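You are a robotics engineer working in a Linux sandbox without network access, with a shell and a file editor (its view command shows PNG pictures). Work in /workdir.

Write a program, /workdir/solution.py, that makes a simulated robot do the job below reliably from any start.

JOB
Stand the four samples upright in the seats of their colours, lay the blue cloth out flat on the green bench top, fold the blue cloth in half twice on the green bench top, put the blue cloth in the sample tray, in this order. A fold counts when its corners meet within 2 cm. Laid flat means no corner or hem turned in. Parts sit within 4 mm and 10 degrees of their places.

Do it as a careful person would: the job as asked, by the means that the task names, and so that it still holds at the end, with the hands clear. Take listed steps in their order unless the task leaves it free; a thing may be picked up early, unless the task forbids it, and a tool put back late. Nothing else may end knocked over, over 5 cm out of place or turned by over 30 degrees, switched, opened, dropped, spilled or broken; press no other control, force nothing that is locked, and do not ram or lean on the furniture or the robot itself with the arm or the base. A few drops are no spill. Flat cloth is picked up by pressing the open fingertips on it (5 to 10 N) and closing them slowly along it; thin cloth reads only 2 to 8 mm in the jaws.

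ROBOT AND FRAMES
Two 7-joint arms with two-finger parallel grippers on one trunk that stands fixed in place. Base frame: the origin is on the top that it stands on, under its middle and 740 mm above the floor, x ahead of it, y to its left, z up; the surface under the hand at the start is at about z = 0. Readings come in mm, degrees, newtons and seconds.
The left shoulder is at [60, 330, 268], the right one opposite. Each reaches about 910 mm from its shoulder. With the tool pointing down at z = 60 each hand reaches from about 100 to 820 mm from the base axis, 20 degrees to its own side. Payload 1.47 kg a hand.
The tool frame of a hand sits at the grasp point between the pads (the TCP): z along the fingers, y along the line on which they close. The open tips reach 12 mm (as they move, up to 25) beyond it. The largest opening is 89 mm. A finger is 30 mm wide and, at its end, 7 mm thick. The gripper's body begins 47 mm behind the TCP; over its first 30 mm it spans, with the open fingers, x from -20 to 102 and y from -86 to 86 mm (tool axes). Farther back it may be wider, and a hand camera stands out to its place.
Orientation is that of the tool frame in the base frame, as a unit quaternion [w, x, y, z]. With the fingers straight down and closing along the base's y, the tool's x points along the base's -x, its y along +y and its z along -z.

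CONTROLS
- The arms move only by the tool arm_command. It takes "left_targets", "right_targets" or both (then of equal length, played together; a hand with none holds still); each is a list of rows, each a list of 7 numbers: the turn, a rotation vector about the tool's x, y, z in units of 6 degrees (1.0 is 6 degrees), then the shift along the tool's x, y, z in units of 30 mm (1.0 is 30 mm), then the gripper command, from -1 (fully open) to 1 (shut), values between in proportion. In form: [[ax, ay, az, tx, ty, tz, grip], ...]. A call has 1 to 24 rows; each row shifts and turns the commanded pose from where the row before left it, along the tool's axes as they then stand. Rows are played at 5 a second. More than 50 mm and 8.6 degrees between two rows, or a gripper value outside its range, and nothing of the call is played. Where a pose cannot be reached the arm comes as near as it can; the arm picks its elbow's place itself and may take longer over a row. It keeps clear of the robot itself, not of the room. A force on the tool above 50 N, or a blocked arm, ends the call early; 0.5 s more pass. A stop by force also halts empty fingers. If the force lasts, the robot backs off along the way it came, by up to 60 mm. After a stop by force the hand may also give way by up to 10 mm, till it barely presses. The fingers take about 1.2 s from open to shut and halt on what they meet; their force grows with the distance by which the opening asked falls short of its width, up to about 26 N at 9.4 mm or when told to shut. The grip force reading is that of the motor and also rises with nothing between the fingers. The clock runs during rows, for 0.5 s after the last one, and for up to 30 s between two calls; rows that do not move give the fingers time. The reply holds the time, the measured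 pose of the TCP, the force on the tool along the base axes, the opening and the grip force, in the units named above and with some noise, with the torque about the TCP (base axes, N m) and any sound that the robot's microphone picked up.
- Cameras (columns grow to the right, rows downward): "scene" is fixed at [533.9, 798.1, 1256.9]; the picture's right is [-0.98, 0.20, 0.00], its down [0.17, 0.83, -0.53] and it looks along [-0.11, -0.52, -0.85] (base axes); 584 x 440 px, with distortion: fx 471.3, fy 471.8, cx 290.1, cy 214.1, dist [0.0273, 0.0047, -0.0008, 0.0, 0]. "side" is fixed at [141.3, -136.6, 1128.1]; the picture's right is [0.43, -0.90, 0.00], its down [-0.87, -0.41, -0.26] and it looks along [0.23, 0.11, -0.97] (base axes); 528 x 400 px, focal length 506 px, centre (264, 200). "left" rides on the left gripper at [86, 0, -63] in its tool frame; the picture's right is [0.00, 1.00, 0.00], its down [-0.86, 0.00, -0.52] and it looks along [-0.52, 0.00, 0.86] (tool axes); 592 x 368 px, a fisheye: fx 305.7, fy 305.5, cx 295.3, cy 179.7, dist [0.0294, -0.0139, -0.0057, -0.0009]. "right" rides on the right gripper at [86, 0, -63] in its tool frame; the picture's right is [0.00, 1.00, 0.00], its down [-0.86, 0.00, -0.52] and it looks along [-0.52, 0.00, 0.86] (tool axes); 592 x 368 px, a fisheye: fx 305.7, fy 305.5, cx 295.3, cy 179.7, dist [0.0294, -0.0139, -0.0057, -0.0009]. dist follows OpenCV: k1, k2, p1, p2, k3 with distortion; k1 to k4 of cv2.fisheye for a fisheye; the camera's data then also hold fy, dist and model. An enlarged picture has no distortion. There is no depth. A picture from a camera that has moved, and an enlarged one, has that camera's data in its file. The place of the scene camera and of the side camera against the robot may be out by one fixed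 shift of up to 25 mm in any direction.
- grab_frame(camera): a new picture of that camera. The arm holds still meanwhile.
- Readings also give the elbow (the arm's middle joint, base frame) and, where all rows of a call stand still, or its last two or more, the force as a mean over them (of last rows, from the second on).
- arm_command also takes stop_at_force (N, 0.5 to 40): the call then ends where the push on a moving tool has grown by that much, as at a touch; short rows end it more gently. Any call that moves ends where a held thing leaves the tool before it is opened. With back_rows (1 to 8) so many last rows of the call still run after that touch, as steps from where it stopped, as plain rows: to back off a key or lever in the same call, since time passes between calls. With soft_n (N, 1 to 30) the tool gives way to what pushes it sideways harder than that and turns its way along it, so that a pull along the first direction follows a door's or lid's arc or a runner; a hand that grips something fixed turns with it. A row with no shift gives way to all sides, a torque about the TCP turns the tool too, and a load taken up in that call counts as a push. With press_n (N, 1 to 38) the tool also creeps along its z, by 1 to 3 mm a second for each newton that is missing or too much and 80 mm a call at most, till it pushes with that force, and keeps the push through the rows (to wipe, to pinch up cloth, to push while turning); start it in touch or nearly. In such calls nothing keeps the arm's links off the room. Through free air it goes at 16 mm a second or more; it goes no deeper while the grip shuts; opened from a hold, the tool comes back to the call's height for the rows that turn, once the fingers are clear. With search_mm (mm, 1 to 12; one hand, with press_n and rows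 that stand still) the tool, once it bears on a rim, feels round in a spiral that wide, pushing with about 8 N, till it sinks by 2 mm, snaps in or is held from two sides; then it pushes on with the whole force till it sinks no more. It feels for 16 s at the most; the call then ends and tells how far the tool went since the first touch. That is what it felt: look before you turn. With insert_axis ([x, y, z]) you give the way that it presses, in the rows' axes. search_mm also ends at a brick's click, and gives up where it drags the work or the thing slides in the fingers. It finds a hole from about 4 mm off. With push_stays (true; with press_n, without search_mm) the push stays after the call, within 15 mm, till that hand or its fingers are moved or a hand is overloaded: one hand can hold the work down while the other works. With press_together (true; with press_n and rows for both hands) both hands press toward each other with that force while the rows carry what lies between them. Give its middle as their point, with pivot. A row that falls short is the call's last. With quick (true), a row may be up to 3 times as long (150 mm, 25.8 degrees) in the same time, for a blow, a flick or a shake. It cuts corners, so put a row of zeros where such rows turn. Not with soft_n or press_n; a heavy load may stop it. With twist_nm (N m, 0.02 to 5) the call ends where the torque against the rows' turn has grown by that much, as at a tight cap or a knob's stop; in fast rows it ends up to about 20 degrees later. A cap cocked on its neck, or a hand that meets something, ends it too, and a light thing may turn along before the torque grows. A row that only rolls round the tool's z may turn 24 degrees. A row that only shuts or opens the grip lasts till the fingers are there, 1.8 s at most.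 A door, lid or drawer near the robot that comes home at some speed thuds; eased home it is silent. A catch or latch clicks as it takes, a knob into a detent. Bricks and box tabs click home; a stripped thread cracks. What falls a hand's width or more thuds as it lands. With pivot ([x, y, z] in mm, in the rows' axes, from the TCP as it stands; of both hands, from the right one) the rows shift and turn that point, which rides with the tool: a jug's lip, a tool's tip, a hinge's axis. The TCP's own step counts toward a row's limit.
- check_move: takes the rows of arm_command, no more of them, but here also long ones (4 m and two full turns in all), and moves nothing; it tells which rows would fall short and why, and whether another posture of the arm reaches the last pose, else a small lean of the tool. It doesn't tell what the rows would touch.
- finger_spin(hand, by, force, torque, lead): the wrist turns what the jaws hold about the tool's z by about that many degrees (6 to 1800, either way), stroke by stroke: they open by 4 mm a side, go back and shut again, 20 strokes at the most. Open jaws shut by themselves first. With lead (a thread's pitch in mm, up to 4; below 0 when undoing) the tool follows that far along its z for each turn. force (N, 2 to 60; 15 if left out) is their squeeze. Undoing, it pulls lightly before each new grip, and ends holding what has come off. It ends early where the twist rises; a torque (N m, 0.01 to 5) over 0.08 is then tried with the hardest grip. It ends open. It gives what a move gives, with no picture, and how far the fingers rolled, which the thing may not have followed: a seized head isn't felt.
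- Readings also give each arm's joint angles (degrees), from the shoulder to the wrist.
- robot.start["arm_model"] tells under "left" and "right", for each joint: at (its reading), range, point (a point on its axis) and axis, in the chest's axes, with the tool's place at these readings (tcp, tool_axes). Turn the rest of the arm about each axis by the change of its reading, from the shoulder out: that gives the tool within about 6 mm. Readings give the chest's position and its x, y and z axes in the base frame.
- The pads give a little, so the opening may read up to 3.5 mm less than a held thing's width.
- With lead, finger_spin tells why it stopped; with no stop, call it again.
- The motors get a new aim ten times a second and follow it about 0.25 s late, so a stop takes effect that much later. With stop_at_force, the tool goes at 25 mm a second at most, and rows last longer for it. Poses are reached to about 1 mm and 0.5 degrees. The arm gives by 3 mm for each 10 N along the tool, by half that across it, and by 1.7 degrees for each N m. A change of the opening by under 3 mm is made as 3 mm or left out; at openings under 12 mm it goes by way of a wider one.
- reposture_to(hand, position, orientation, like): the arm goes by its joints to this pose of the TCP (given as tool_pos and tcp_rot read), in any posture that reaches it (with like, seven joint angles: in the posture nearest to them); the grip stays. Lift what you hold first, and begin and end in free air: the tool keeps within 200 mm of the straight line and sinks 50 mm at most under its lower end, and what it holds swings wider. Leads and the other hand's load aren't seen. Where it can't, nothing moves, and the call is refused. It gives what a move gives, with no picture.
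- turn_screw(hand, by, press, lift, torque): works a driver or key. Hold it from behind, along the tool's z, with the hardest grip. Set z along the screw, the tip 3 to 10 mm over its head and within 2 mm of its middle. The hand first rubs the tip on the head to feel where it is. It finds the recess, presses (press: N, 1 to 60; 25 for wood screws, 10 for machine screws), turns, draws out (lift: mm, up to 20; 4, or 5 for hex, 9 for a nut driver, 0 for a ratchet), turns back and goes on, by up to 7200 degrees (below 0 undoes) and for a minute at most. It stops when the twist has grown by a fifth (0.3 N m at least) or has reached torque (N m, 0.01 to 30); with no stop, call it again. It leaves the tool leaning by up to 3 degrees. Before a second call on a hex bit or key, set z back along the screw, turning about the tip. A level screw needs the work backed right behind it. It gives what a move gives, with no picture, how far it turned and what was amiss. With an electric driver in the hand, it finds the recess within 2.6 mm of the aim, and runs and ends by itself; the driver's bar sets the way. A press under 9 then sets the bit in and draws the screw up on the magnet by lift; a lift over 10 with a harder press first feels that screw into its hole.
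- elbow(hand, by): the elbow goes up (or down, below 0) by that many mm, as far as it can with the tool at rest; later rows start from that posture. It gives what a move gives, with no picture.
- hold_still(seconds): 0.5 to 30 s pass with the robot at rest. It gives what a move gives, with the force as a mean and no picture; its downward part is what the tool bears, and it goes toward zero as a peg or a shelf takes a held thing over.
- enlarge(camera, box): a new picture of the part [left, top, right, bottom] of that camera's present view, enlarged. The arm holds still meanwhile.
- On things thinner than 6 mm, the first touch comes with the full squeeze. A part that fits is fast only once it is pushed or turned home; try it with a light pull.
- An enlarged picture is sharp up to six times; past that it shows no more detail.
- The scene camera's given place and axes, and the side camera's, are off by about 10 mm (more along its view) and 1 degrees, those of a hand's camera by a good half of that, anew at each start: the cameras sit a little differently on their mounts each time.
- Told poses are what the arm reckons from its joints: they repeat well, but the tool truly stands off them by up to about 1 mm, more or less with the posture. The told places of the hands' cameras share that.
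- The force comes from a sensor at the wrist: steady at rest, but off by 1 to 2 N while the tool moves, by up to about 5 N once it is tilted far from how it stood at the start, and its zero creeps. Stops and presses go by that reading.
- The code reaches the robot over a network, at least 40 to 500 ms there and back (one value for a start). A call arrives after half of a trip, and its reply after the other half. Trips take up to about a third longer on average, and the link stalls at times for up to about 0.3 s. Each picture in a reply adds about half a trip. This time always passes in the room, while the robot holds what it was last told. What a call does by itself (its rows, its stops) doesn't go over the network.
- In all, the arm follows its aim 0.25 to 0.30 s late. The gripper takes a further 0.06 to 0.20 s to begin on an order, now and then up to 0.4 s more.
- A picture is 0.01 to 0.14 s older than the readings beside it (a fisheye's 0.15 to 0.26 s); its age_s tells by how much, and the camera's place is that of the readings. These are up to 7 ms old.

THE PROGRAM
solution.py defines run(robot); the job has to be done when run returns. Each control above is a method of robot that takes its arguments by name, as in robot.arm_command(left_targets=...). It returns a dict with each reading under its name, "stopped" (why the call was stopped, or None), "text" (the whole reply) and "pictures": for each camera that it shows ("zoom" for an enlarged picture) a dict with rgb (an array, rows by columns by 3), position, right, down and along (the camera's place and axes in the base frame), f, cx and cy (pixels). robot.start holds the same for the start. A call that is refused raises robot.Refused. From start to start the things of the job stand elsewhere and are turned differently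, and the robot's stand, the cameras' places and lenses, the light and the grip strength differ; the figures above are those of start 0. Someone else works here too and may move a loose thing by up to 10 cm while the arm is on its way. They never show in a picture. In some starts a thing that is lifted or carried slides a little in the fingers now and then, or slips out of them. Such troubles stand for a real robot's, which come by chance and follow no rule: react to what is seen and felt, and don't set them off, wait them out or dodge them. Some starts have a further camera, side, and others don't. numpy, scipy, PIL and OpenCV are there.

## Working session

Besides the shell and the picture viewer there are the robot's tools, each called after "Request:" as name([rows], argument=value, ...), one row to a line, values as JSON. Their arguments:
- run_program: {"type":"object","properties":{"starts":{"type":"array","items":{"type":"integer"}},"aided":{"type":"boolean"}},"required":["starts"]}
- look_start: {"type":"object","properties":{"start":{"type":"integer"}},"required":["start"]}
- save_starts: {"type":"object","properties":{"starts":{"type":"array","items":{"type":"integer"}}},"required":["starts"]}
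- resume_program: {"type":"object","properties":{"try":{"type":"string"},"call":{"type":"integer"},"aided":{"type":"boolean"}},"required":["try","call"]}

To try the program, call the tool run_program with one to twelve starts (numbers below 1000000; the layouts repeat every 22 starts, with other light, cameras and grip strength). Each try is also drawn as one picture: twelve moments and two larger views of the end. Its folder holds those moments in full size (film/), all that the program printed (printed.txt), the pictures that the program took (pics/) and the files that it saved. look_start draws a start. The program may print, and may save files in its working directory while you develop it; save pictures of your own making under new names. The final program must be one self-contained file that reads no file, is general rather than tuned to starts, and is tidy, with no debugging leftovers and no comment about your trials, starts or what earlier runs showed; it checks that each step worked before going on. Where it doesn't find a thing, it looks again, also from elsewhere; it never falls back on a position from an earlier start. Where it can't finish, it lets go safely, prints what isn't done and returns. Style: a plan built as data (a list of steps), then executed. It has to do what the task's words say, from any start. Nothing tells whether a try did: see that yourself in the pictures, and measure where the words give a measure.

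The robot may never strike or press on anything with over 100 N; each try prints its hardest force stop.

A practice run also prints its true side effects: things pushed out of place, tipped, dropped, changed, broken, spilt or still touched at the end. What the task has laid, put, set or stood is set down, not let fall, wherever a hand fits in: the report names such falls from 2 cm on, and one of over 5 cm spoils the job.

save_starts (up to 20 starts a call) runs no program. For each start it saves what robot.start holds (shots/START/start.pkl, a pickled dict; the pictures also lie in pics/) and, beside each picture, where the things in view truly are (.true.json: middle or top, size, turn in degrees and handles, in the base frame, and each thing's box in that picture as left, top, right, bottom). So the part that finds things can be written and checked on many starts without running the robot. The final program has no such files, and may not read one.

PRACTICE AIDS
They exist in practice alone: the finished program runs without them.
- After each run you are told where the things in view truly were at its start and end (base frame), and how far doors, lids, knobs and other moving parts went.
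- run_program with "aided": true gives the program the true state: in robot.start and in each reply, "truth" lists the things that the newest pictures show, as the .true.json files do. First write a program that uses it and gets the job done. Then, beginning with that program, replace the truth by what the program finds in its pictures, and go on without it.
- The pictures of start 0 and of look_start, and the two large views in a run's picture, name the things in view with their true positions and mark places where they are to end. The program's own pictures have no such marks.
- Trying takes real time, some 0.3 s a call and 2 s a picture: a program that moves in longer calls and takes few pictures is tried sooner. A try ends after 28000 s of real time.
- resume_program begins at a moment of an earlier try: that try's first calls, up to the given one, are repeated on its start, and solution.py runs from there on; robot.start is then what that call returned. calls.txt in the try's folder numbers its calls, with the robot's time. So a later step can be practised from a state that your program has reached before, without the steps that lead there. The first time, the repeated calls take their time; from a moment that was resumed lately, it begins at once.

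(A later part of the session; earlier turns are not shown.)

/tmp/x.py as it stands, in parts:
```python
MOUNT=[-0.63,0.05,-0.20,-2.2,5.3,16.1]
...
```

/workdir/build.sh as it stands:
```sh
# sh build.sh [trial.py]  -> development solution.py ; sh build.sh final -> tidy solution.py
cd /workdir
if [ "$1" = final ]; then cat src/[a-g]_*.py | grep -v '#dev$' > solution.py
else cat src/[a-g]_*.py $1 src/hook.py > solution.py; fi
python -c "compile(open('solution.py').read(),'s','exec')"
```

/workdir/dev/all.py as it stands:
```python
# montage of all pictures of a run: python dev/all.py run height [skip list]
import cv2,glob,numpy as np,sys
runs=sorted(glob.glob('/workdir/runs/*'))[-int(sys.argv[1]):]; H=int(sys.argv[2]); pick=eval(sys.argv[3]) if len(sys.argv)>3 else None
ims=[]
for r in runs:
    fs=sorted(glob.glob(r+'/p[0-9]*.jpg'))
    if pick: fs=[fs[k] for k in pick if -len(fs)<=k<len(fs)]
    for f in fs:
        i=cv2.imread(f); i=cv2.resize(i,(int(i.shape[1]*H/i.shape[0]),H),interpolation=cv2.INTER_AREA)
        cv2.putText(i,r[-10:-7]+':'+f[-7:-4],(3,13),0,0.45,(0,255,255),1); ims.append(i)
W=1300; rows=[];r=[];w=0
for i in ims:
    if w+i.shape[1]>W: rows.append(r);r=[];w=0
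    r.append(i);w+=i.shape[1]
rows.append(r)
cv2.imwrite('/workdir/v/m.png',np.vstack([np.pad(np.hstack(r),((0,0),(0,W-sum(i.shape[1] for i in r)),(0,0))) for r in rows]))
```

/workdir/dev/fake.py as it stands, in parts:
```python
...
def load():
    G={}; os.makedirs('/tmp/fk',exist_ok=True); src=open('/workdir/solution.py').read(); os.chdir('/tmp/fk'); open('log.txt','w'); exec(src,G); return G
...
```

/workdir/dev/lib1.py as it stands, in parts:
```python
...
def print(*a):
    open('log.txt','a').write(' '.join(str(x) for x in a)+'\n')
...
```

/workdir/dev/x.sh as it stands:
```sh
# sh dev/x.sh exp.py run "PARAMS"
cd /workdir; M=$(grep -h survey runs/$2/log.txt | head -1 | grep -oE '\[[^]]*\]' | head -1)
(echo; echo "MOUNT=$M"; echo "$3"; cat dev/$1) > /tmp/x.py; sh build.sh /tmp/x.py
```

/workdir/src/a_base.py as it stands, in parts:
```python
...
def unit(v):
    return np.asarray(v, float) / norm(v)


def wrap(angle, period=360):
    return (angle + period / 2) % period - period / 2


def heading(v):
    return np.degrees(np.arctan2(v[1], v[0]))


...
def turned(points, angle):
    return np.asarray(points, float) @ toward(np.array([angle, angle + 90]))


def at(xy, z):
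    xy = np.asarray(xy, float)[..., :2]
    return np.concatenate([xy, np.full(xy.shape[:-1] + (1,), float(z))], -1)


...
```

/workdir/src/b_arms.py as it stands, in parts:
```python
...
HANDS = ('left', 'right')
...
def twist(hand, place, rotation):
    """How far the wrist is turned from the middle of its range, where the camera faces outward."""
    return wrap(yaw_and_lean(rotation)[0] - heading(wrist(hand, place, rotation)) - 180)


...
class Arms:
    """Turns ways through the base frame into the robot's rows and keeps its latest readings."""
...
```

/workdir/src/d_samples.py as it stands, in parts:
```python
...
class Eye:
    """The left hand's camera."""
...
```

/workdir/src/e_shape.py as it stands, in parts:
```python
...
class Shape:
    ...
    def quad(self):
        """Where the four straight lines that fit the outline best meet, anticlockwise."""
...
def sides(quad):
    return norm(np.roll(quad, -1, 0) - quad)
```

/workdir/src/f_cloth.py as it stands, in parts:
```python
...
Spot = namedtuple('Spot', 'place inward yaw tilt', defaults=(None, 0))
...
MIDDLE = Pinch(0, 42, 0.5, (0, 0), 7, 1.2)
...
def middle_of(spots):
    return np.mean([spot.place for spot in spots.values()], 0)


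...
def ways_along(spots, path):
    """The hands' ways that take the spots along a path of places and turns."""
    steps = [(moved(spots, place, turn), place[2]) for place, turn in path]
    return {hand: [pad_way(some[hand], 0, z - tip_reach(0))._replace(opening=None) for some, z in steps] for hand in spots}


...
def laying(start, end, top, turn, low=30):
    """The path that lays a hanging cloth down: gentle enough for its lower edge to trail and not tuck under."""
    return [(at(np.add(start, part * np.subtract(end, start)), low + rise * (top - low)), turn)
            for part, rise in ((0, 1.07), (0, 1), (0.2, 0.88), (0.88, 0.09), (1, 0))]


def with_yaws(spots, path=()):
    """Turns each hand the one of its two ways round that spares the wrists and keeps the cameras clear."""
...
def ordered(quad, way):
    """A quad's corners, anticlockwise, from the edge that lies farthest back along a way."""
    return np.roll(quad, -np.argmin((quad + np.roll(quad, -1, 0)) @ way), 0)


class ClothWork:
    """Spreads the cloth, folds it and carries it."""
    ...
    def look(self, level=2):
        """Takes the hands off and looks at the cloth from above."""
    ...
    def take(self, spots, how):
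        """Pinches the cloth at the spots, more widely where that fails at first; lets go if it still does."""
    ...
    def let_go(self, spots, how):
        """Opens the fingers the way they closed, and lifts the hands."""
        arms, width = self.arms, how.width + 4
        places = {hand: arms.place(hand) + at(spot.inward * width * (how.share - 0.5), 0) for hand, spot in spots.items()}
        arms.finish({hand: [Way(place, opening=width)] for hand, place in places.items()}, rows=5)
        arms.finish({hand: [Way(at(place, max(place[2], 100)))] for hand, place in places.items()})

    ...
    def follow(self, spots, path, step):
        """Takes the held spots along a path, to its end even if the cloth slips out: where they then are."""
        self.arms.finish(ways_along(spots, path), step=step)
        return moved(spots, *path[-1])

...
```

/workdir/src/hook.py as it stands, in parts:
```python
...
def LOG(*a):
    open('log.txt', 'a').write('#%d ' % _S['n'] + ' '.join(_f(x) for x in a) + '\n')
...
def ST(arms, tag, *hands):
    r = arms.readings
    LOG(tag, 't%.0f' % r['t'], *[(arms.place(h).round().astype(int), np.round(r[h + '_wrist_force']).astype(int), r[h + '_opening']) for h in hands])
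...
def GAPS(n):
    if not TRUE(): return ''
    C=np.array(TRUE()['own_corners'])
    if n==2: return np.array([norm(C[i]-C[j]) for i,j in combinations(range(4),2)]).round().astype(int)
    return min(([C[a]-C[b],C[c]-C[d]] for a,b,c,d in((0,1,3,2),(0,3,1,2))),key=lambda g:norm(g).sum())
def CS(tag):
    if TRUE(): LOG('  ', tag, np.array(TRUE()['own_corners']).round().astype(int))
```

View /workdir/v/m.png

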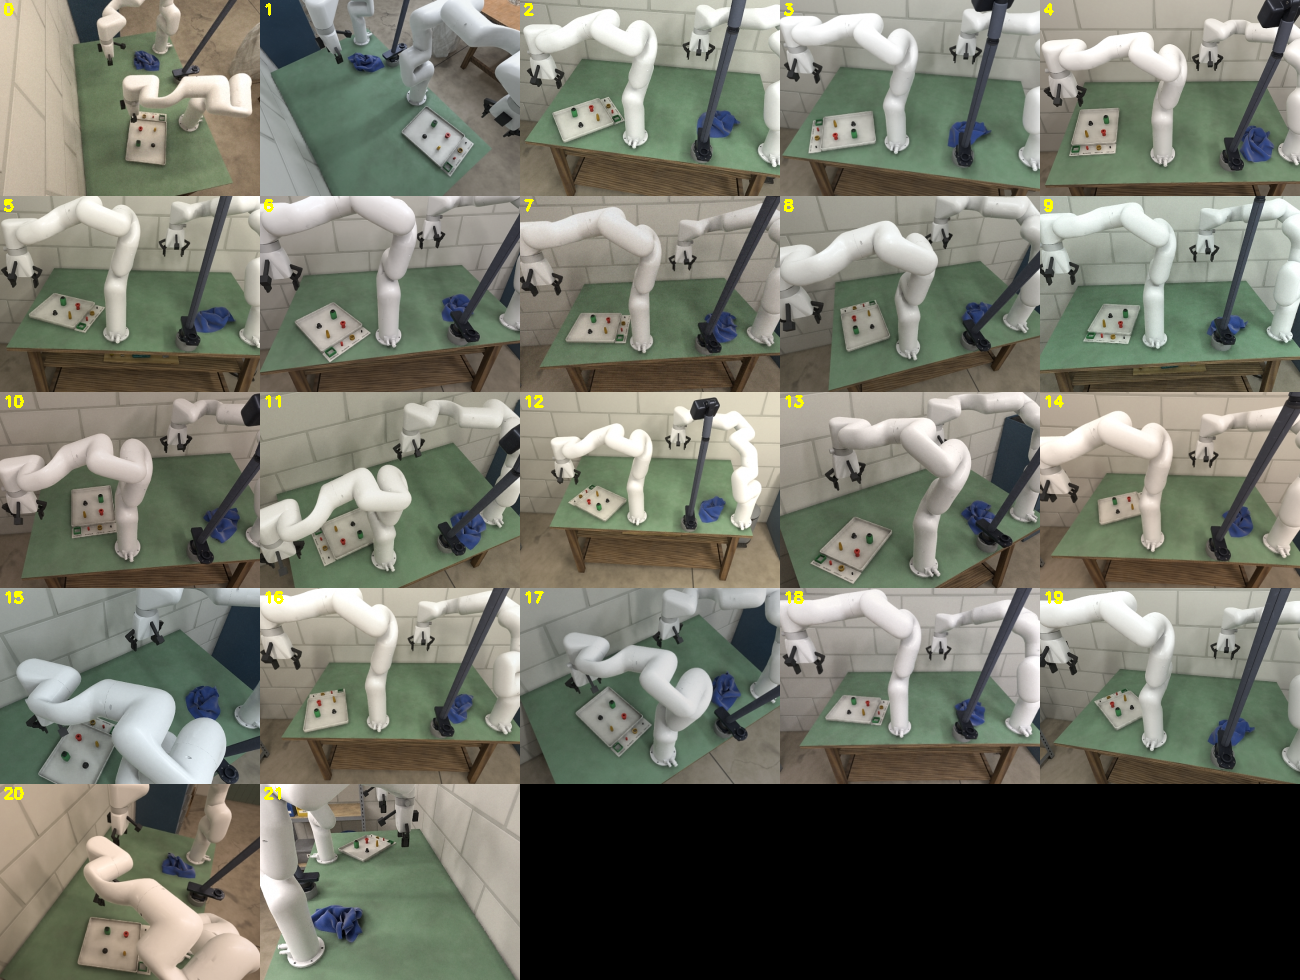

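```bash
cd /workdir && python - <<'E'
import json,glob
for s in range(22):
    for f in glob.glob(f'shots/{s}/pics/*scene.true.json'):
        d=json.load(open(f)); d=d if isinstance(d,list) else d.get('things',d)
        for t in d:
            if 'bench' in t['name']: print(s,{k:v for k,v in t.items() if k not in('box','name')})
E
python - <<'E'
import cv2
i=cv2.imread('/workdir/runs/070_start3/p003.jpg'); j=cv2.imread('/workdir/start0/pics/000_side.png')
import numpy as np
j=cv2.resize(j,(486,368)); cv2.imwrite('/workdir/v/m.png',np.hstack([i,j]))
E
```

```text
0 {'top': [345.0, 95.0, 0.0], 'size': [1240.0, 790.0], 'yaw': -90.0}
1 {'top': [345.0, 195.0, 0.0], 'size': [1240.0, 790.0], 'yaw': -90.0}
2 {'top': [345.0, 245.0, 0.0], 'size': [1240.0, 790.0], 'yaw': -90.0}
3 {'top': [295.0, 245.0, 0.0], 'size': [1240.0, 790.0], 'yaw': -90.0}
4 {'top': [295.0, 245.0, 0.0], 'size': [1240.0, 790.0], 'yaw': -90.0}
5 {'top': [345.0, 195.0, 0.0], 'size': [1240.0, 790.0], 'yaw': -90.0}
6 {'top': [345.0, 245.0, 0.0], 'size': [1240.0, 790.0], 'yaw': -90.0}
7 {'top': [345.0, 195.0, 0.0], 'size': [1240.0, 790.0], 'yaw': -90.0}
8 {'top': [345.0, 95.0, 0.0], 'size': [1240.0, 790.0], 'yaw': -90.0}
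9 {'top': [295.0, 245.0, 0.0], 'size': [1240.0, 790.0], 'yaw': -90.0}
10 {'top': [345.0, 195.0, 0.0], 'size': [1240.0, 790.0], 'yaw': -90.0}
11 {'top': [295.0, 145.0, 0.0], 'size': [1240.0, 790.0], 'yaw': -90.0}
12 {'top': [345.0, 245.0, 0.0], 'size': [1240.0, 790.0], 'yaw': -90.0}
13 {'top': [345.0, 195.0, 0.0], 'size': [1240.0, 790.0], 'yaw': -90.0}
14 {'top': [345.0, 195.0, 0.0], 'size': [1240.0, 790.0], 'yaw': -90.0}
15 {'top': [345.0, 145.0, 0.0], 'size': [1240.0, 790.0], 'yaw': -90.0}
16 {'top': [345.0, 195.0, 0.0], 'size': [1240.0, 790.0], 'yaw': -90.0}
17 {'top': [345.0, 195.0, 0.0], 'size': [1240.0, 790.0], 'yaw': -90.0}
18 {'top': [345.0, 195.0, 0.0], 'size': [1240.0, 790.0], 'yaw': -90.0}
19 {'top': [345.0, 195.0, 0.0], 'size': [1240.0, 790.0], 'yaw': -90.0}
20 {'top': [345.0, 95.0, 0.0], 'size': [1240.0, 790.0], 'yaw': -90.0}
21 {'top': [345.0, 95.0, 0.0], 'size': [1240.0, 790.0], 'yaw': -90.0}
```

View /workdir/v/m.png

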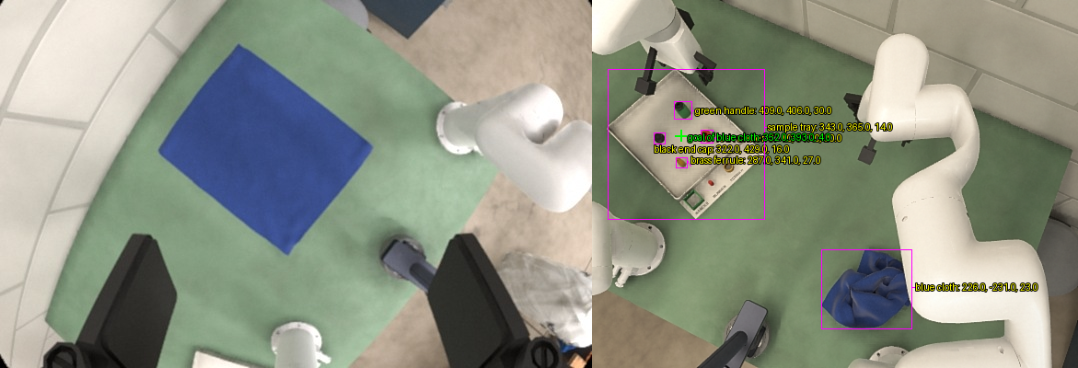

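```bash
cd /workdir && cat > dev/e45.py <<'E'
def trial(robot):
    arms = Arms(robot); eye = Eye(arms); cw=ClothWork(arms,eye)
    eye.mount=np.array(MOUNT); cw.tail=np.array(TAIL)
    s=cw.look()
    q = ordered(s.quad(), (1,0)); ends=((q[0]+q[1])/2,(q[2]+q[3])/2); line=unit(ends[0]-ends[1])
    turn=wrap(90-heading(line)); y=EDGE-OVER+196; start,end=(X0,y),(X1,y); trailing=-turned([np.sign(X1-X0),0],-turn)
    spots={'left':Spot(ends[0]-INS*line,trailing),'right':Spot(ends[1]+INS*line,trailing)}
    top=156-21+34; mid=middle_of(spots)
    path=[(at(mid,0.6*top),0),(at(mid,1.1*top),0),(at((mid+start)/2,1.1*top),turn/2),*laying(start,end,top,turn,32)]
    spots=with_yaws(spots,path); LOG(spots,turn,[[round(twist(h, *w[:2])) for w in ways_along(spots, path)[h][1::2]] for h in HANDS])
    if cw.take(spots,MIDDLE):
        spots=cw.follow(spots,path,20); ST(arms,'laid',*HANDS); CS('laid')
        cw.let_go(spots,MIDDLE._replace(width=32,share=0))
    s=cw.look(); q=s.quad(); LOG('FOLD',sides(q),q,GAPS(1))
E
sh dev/x.sh e45.py 042_start3 "TAIL=(1,0); EDGE=-375; OVER=28; X0=300; X1=490; INS=20"
```

```text
(no output)
```

Request:
resume_program(try="058_start3", call=113, aided=true)

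```text
start 3: the program ran to its end; ended at 281 s after 21 calls; force stops 0; side effects: none; picture: runs/078_start3/film.png
truly, at the start (base frame, mm): green handle middle [58.0, 554.0, 30.0], turned -161.0 degrees; red runner middle [31.0, 646.0, 20.0], turned -161.0 degrees; brass ferrule middle [114.0, 680.0, 27.0], turned -161.0 degrees; black end cap middle [141.0, 589.0, 16.0], turned -161.0 degrees; blue cloth middle [171.0, -41.0, 23.0], its own corners [[192.0, -47.0, 9.0], [187.0, -146.0, 29.0], [211.0, -95.0, 53.0], [71.0, 73.0, 2.0]], 23% lying open; green bench top top [295.0, 245.0, 0.0], turned -90.0 degrees; sample tray top [95.0, 599.0, 4.0], turned -161.0 degrees; sample tray middle [85.0, 627.0, 14.0], turned -161.0 degrees
truly, at the end (base frame, mm): green handle middle [58.0, 554.0, 30.0], turned -161.0 degrees; red runner middle [31.0, 646.0, 20.0], turned -161.0 degrees; brass ferrule middle [114.0, 680.0, 27.0], turned -161.0 degrees; black end cap middle [141.0, 589.0, 16.0], turned -161.0 degrees; blue cloth middle [425.0, -206.0, 2.0], its own corners [[360.0, -6.0, 1.0], [350.0, -14.0, 1.0], [347.0, -401.0, -8.0], [356.0, -399.0, -8.0]], 50% lying open; green bench top top [295.0, 245.0, 0.0], turned -90.0 degrees; sample tray top [95.0, 599.0, 4.0], turned -161.0 degrees
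```

```bash
cd /workdir && cat $(ls -d runs/* | tail -1)/log.txt | cut -c1-250; python dev/all.py 1 400 "[2,3]"; tail -1 $(ls -d runs/* | tail -1)/calls.txt
```

```text
#5 look 1.04 (((212,153,1),(204,-160,1),(595,-175,1),(604,138,1)),1.00,7.0)
#5 {left:([229,-5.3],[-0.03,-1.00],-182,0) right:([581,-17.2],[-0.03,-1.00],-1.93,0)} -88.1 ((61,-34,-38,-50),(147,102,101,97))
#11 pinched t258 ([230,-4,26],[1,0,3],2.0) ([582,-17,25],[0,0,7],2.0)
#14 laid t270 ([490,-31,33],[0,0,3],2.0) ([490,-383,32],[0,0,-1],2.0)
#14    laid [[360,-6,1],[349,-14,1],[348,-402,-7],[356,-399,-8]]
#21 look 0.52 (((360,-6,1),(350,-14,1),(347,-401,-8),(356,-399,-8)),0.50,16.0)
#21 FOLD [157,394,161,380] [[346,-390],[503,-404],[507,-10.0],[347,-10.0]] ([10.0,8.0,0.00],[9.0,2.0,0.00])
#21 END real 88
134 280.7 s enlarge
```

View /workdir/v/m.png

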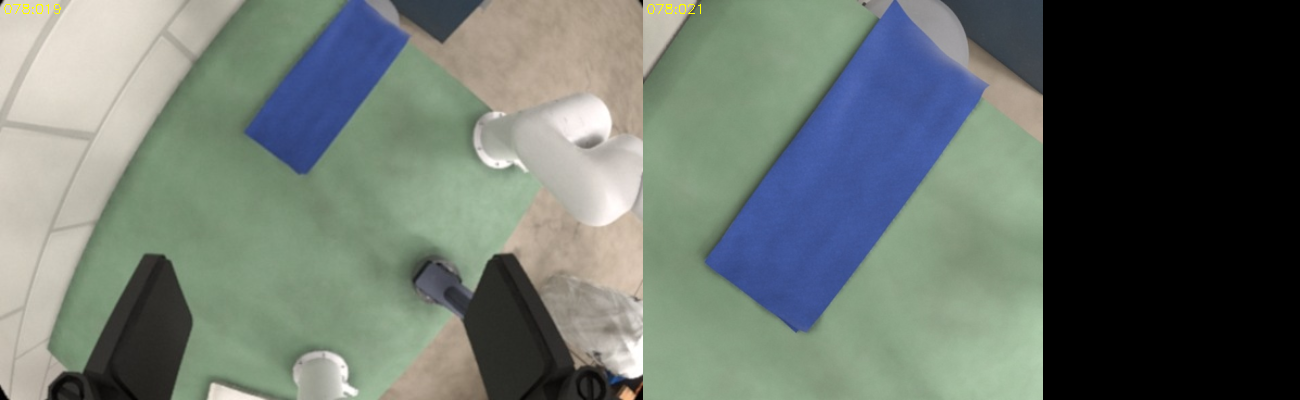

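```bash
cd /workdir && ls src dev | head -120 && wc -l src/*.py && cat src/a_base.py src/b_arms.py
```

```text
dev:
all.py
c1.py
c2.py
cl.sh
cv.py
e1.py
e10.py
e11.py
e12.py
e13.py
e14.py
e15.py
e16.py
e17.py
e18.py
e19.py
e2.py
e20.py
e21.py
e22.py
e23.py
e24.py
e25.py
e26.py
e27.py
e28.py
e29.py
e3.py
e30.py
e31.py
e32.py
e33.py
e34.py
e35.py
e36.py
e37.py
e38.py
e39.py
e4.py
e40.py
e41.py
e42.py
e43.py
e44.py
e45.py
e5.py
e6.py
e7.py
e8.py
e9.py
f_cloth_old.txt
fake.py
fv.sh
fz.py
geo.py
kin.py
lg.sh
lib0.py
lib1.py
lv.sh
lv2.sh
mont.py
ortho.py
r1.py
r2.py
sum.sh
t1.py
t2.py
t3.py
t4.py
t5.py
t6.py
t7.py
tip.py
tv.py
x.sh

src:
a_base.py
b_arms.py
c_tray.py
d_samples.py
e_shape.py
f_cloth.py
hook.py
  162 src/a_base.py
  152 src/b_arms.py
  132 src/c_tray.py
  250 src/d_samples.py
  108 src/e_shape.py
  356 src/f_cloth.py
   58 src/hook.py
 1218 total
"""Seats four samples, lays a cloth flat, folds it twice and puts it in the sample tray.

Lengths are in mm, angles in degrees, places in the robot's base frame. Everything is
measured with the left hand's camera, whose mount is calibrated on the tray first.
"""
import re
from collections import namedtuple
from functools import cached_property
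from itertools import combinations, product

import cv2
import numpy as np
from scipy.optimize import least_squares
from scipy.spatial.transform import Rotation


class Failure(Exception):
    """A step cannot be finished."""


# ---------------------------------------------------------------- geometry

DOWN = np.diag([-1.0, 1.0, -1.0])
UP = np.array([0.0, 0.0, 1.0])


def norm(v):
    return np.linalg.norm(v, axis=-1)


def unit(v):
    return np.asarray(v, float) / norm(v)


def wrap(angle, period=360):
    return (angle + period / 2) % period - period / 2


def heading(v):
    return np.degrees(np.arctan2(v[1], v[0]))


def toward(angle):
    return np.stack([np.cos(np.radians(angle)), np.sin(np.radians(angle))], -1)


def across(v):
    return np.array([-v[1], v[0]])


def turned(points, angle):
    return np.asarray(points, float) @ toward(np.array([angle, angle + 90]))


def at(xy, z):
    xy = np.asarray(xy, float)[..., :2]
    return np.concatenate([xy, np.full(xy.shape[:-1] + (1,), float(z))], -1)


def spin(vector):
    return Rotation.from_rotvec(vector, degrees=True).as_matrix()


def ramp(value, low, high):
    return np.clip((value - low) / (high - low), 0, 1)


def pointing(yaw, pitch=0.0):
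    """Fingers down, the camera's side facing yaw + 180 and raised by pitch."""
    return spin(yaw * UP) @ spin([0, pitch, 0]) @ DOWN


def leaning(yaw, side, lean):
    """Fingers down, the finger on the given side raised by lean."""
    return spin(lean * at(-across(side), 0)) @ pointing(yaw)


def yaw_and_lean(rotation):
    axis = np.cross(-UP, rotation[:, 2])
    lean = axis / (norm(axis) + 1e-12) * np.degrees(np.arctan2(norm(axis), -rotation[2, 2]))
    return heading((spin(-lean) @ rotation @ DOWN)[:, 0]), lean


# ---------------------------------------------------------------- pictures

class View:
    """A picture with its camera; mount (turn, shift in the camera's axes) corrects the told pose."""

    def __init__(self, picture, mount=np.zeros(6)):
        self.picture = picture
        self.rgb = picture['rgb']
        told = np.array([picture['right'], picture['down'], picture['along']], float).T
        self.axes = told @ spin(mount[:3])
        self.eye = np.array(picture['position'], float) + told @ mount[3:]
        self.focal = np.array([picture['f'], picture.get('fy', picture['f'])])
        self.centre = np.array([picture['cx'], picture['cy']])
        self.fisheye = picture['dist'] if picture.get('model') == 'fisheye' else None

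    def pixels(self, points):
        q = (np.asarray(points, float) - self.eye) @ self.axes
        if self.fisheye is None:
            return q[..., :2] / np.maximum(q[..., 2:], 1e-3) * self.focal + self.centre
        radius = norm(q[..., :2]) + 1e-9
        angle = np.arctan2(radius, q[..., 2])
        bent = angle * np.polyval([*self.fisheye[::-1], 1], angle ** 2)
        return q[..., :2] * (bent / radius)[..., None] * self.focal + self.centre

    def cast(self, points, z):
        """Where the lines of sight through the points meet the level z."""
        ray = np.asarray(points, float) - self.eye
        return self.eye[:2] + ray[..., :2] * (z - self.eye[2]) / ray[..., 2:]

    def plan(self, grid, z, image=None):
        """The picture, or an image of its size, laid out on a grid at the level z."""
        uv = self.pixels(at(grid.points(), z)).astype(np.float32)
        return cv2.remap(self.rgb if image is None else image, uv[..., 0], uv[..., 1], cv2.INTER_LINEAR)


class Grid:
    """A square raster on the bench; columns run along x, rows along y."""

    def __init__(self, centre, half, step):
        self.step = step
        self.size = 2 * int(np.ceil(half / step)) + 1
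        self.origin = np.asarray(centre, float)[:2] - self.size // 2 * step

    def points(self):
        return self.place(np.stack(np.meshgrid(*[np.arange(self.size)] * 2), -1))

    def place(self, cell):
        return self.origin + np.asarray(cell) * self.step

    def cell(self, xy):
        return (np.asarray(xy)[..., :2] - self.origin) / self.step

    def fill(self, *polygons):
        mask = np.zeros((self.size, self.size), np.uint8)
        for polygon in polygons:
            cv2.fillPoly(mask, [np.round(self.cell(polygon) * 16).astype(np.int32)], 1, shift=4)
        return mask

    def peak(self, score):
        """The place, finer than a cell, and the height of a score's maximum."""
        inner = score[1:-1, 1:-1]
        row, column = np.add(np.unravel_index(inner.argmax(), inner.shape), 1)
        lines = score[row, column - 1:column + 2], score[row - 1:row + 2, column]
        fine = [np.clip((c - a) / (4 * b - 2 * a - 2 * c + 1e-9), -0.5, 0.5) for a, b, c in lines]
        return self.place(np.add([column, row], fine)), float(score[row, column])


def depth_inside(mask, step):
    """Signed distance to a mask's border, positive inside."""
    inside, outside = (cv2.distanceTransform(m, cv2.DIST_L2, 5) for m in (mask, 1 - mask))
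    return np.where(mask > 0, inside - 0.5, 0.5 - outside) * step


def hull(points):
    return cv2.convexHull(np.asarray(points, np.float32))[:, 0].astype(float)


def correlate(image, template):
    return cv2.filter2D(image, -1, template.astype(np.float32), borderType=cv2.BORDER_CONSTANT)


# ---------------------------------------------------------------- the arms

HANDS = ('left', 'right')
SIDE = {'left': 1, 'right': -1}
SHOULDER = {'left': np.array([60.0, 330.0]), 'right': np.array([60.0, -330.0])}
CAMERA = np.array([86.0, 0.0, -63.0])
WIDE = 89

# A point on a hand's way; what is None stays as it is.
Way = namedtuple('Way', 'place rotation opening', defaults=(None, None, None))


def tip_reach(opening):
    """How far the fingertips stand beyond the TCP."""
    return 12 + 13 * np.sqrt(max(0, 1 - (opening / WIDE) ** 2))


def wrist(hand, place, rotation):
    """The wrist's offset from the shoulder, seen from above."""
    return (place - 247 * rotation[:, 2])[:2] - SHOULDER[hand]


def twist(hand, place, rotation):
    """How far the wrist is turned from the middle of its range, where the camera faces outward."""
    return wrap(yaw_and_lean(rotation)[0] - heading(wrist(hand, place, rotation)) - 180)


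def posed(state):
    return spin(state[4:7]) @ pointing(state[3])


def row(start, end):
    """The robot's row that leads from one state (place, yaw, lean, opening) to the next."""
    rotation = posed(start)
    turn = Rotation.from_matrix(rotation.T @ posed(end)).as_rotvec(degrees=True)
    return np.r_[turn / 6, (end - start)[:3] @ rotation / 30, np.clip(1 - 2 * end[7] / WIDE, -1, 1)].tolist()


class Arms:
    """Turns ways through the base frame into the robot's rows and keeps its latest readings."""

    def __init__(self, robot):
        self.robot = robot
        self.readings = robot.start
        self.asked = {hand: self.opening(hand) for hand in HANDS}
        self.ahead = {}

    def place(self, hand):
        return np.array(self.readings[hand + '_tool_pos'], float)

    def rotation(self, hand):
        return Rotation.from_quat(np.roll(self.readings[hand + '_tcp_rot'], -1)).as_matrix()

    def opening(self, hand):
        return self.readings[hand + '_opening']

    def states(self, hand, ways):
        """Place, yaw, lean and opening along the ways; from one to the next the hand turns the short way."""
        yaw, lean = yaw_and_lean(self.rotation(hand))
        states = [np.r_[self.place(hand), yaw, lean, self.asked[hand]]]
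        for way in ways:
            state = states[-1].copy()
            if way.place is not None:
                state[:3] = way.place
            if way.rotation is not None:
                yaw, state[4:7] = yaw_and_lean(way.rotation)
                state[3] += wrap(yaw - state[3])
            if way.opening is not None:
                state[7] = way.opening
            states.append(state)
        return np.array(states)

    def move(self, ways, step=45, rows=1, **options):
        """Plays equally many ways for each hand named, and returns why it stopped early, or None.

        Each call starts from the measured poses; the ways that were not played are left in self.ahead.
        """
        self.ahead = {hand: [Way(s[:3], posed(s), s[7]) for s in self.states(hand, some)[1:]]
                      for hand, some in ways.items()}
        while any(self.ahead.values()):
            paths = {hand: self.states(hand, some) for hand, some in self.ahead.items()}
            legs = np.diff(list(paths.values()), axis=1)
            needed = np.maximum(norm(legs[..., :3]) / step, (abs(legs[..., 3]) + norm(legs[..., 4:7])) / 8.4)
            counts = np.maximum(np.ceil(needed.max(0) - 0.01), rows).astype(int)
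            targets = {}
            for hand, path in paths.items():
                fine = [path[0]] + [s for a, b, n in zip(path, path[1:], counts) for s in np.linspace(a, b, n + 1)[1:]]
                targets[hand + '_targets'] = [row(a, b) for a, b in zip(fine, fine[1:25])]
                self.asked[hand] = fine[:25][-1][7]
            self.readings = self.robot.arm_command(**targets, **options)
            stop = re.search(r'row (\d+)', self.readings['stopped'] or '')
            played = np.sum(np.cumsum(counts) <= (int(stop[1]) - 1 if stop else 24))
            self.ahead = {hand: some[played:] for hand, some in self.ahead.items()}
            CHECK(self, paths, options)  #dev
            if self.readings['stopped']:
                return self.readings['stopped']
        return None

    def finish(self, ways, **options):
        """Plays ways to their end even if something slips out of the fingers; returns any other stop."""
        for _ in range(4):
            stop = self.move(ways, **options)
            if 'left the tool' not in (stop or ''):
                break
            ways = self.ahead
        return stop

    def arrives(self, ways, step=45, within=6):
        """Plays ways, and tells whether the hands came to their ends."""
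        return not self.move(ways, step) and all(norm(self.place(hand) - some[-1].place) < within
                                                 for hand, some in ways.items())

    def go(self, hand, *ways, **options):
        return self.move({hand: ways}, **options)

    def shift(self, hand, by, opening=None, **options):
        return self.go(hand, Way(self.place(hand) + by, opening=opening), **options)

    def settle(self, goals, within):
        """Corrects what the hands lack of their goals, and returns how far off they stay."""
        for tries_left in (3, 2, 1, 0):
            error = max(norm((self.place(hand) - goal.place) * [1, 1, 0.5]) for hand, goal in goals.items())
            if error <= within or not tries_left:
                return error
            self.move({hand: [goal, Way()] for hand, goal in goals.items()}, step=25)

    def arc(self, hand, goal, height, legs=6):
        """Ways up to a safe height, round the shoulder and down to the goal, with the wrist clear of its stop."""
        start, rotation = self.place(hand), self.rotation(hand)
        ends = np.array([[norm(p[:2] - SHOULDER[hand]), heading(p[:2] - SHOULDER[hand]), max(p[2], height)]
                         for p in (start, goal.place)])
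        first, last = self.states(hand, [goal])
        turn = (heading(wrist(hand, *goal[:2])) + twist(hand, *goal[:2])
                - heading(wrist(hand, start, rotation)) - SIDE[hand] * self.readings[hand + '_joint angles'][6])
        last[3] = first[3] + turn + wrap(last[3] - first[3] - turn)
        ways = [Way(at(start, ends[0, 2]))]
        for part in np.linspace(0, 1, legs + 1)[1:]:
            radius, bearing, z = ends[0] + part * (ends[1] - ends[0])
            ways.append(Way(at(SHOULDER[hand] + radius * toward(bearing), z), posed(first + part * (last - first))))
        return ways + [goal]

    def travel(self, goals, height, within=4):
        self.move({hand: self.arc(hand, goal, height) for hand, goal in goals.items()})
        return self.settle(goals, within)

    def picture(self, camera, box=None):
        self.readings = self.robot.hold_still(seconds=0.5)
        if box is None:
            return self.robot.grab_frame(camera=camera)['pictures'][camera]
        return self.robot.enlarge(camera=camera, box=box)['pictures']['zoom']
```

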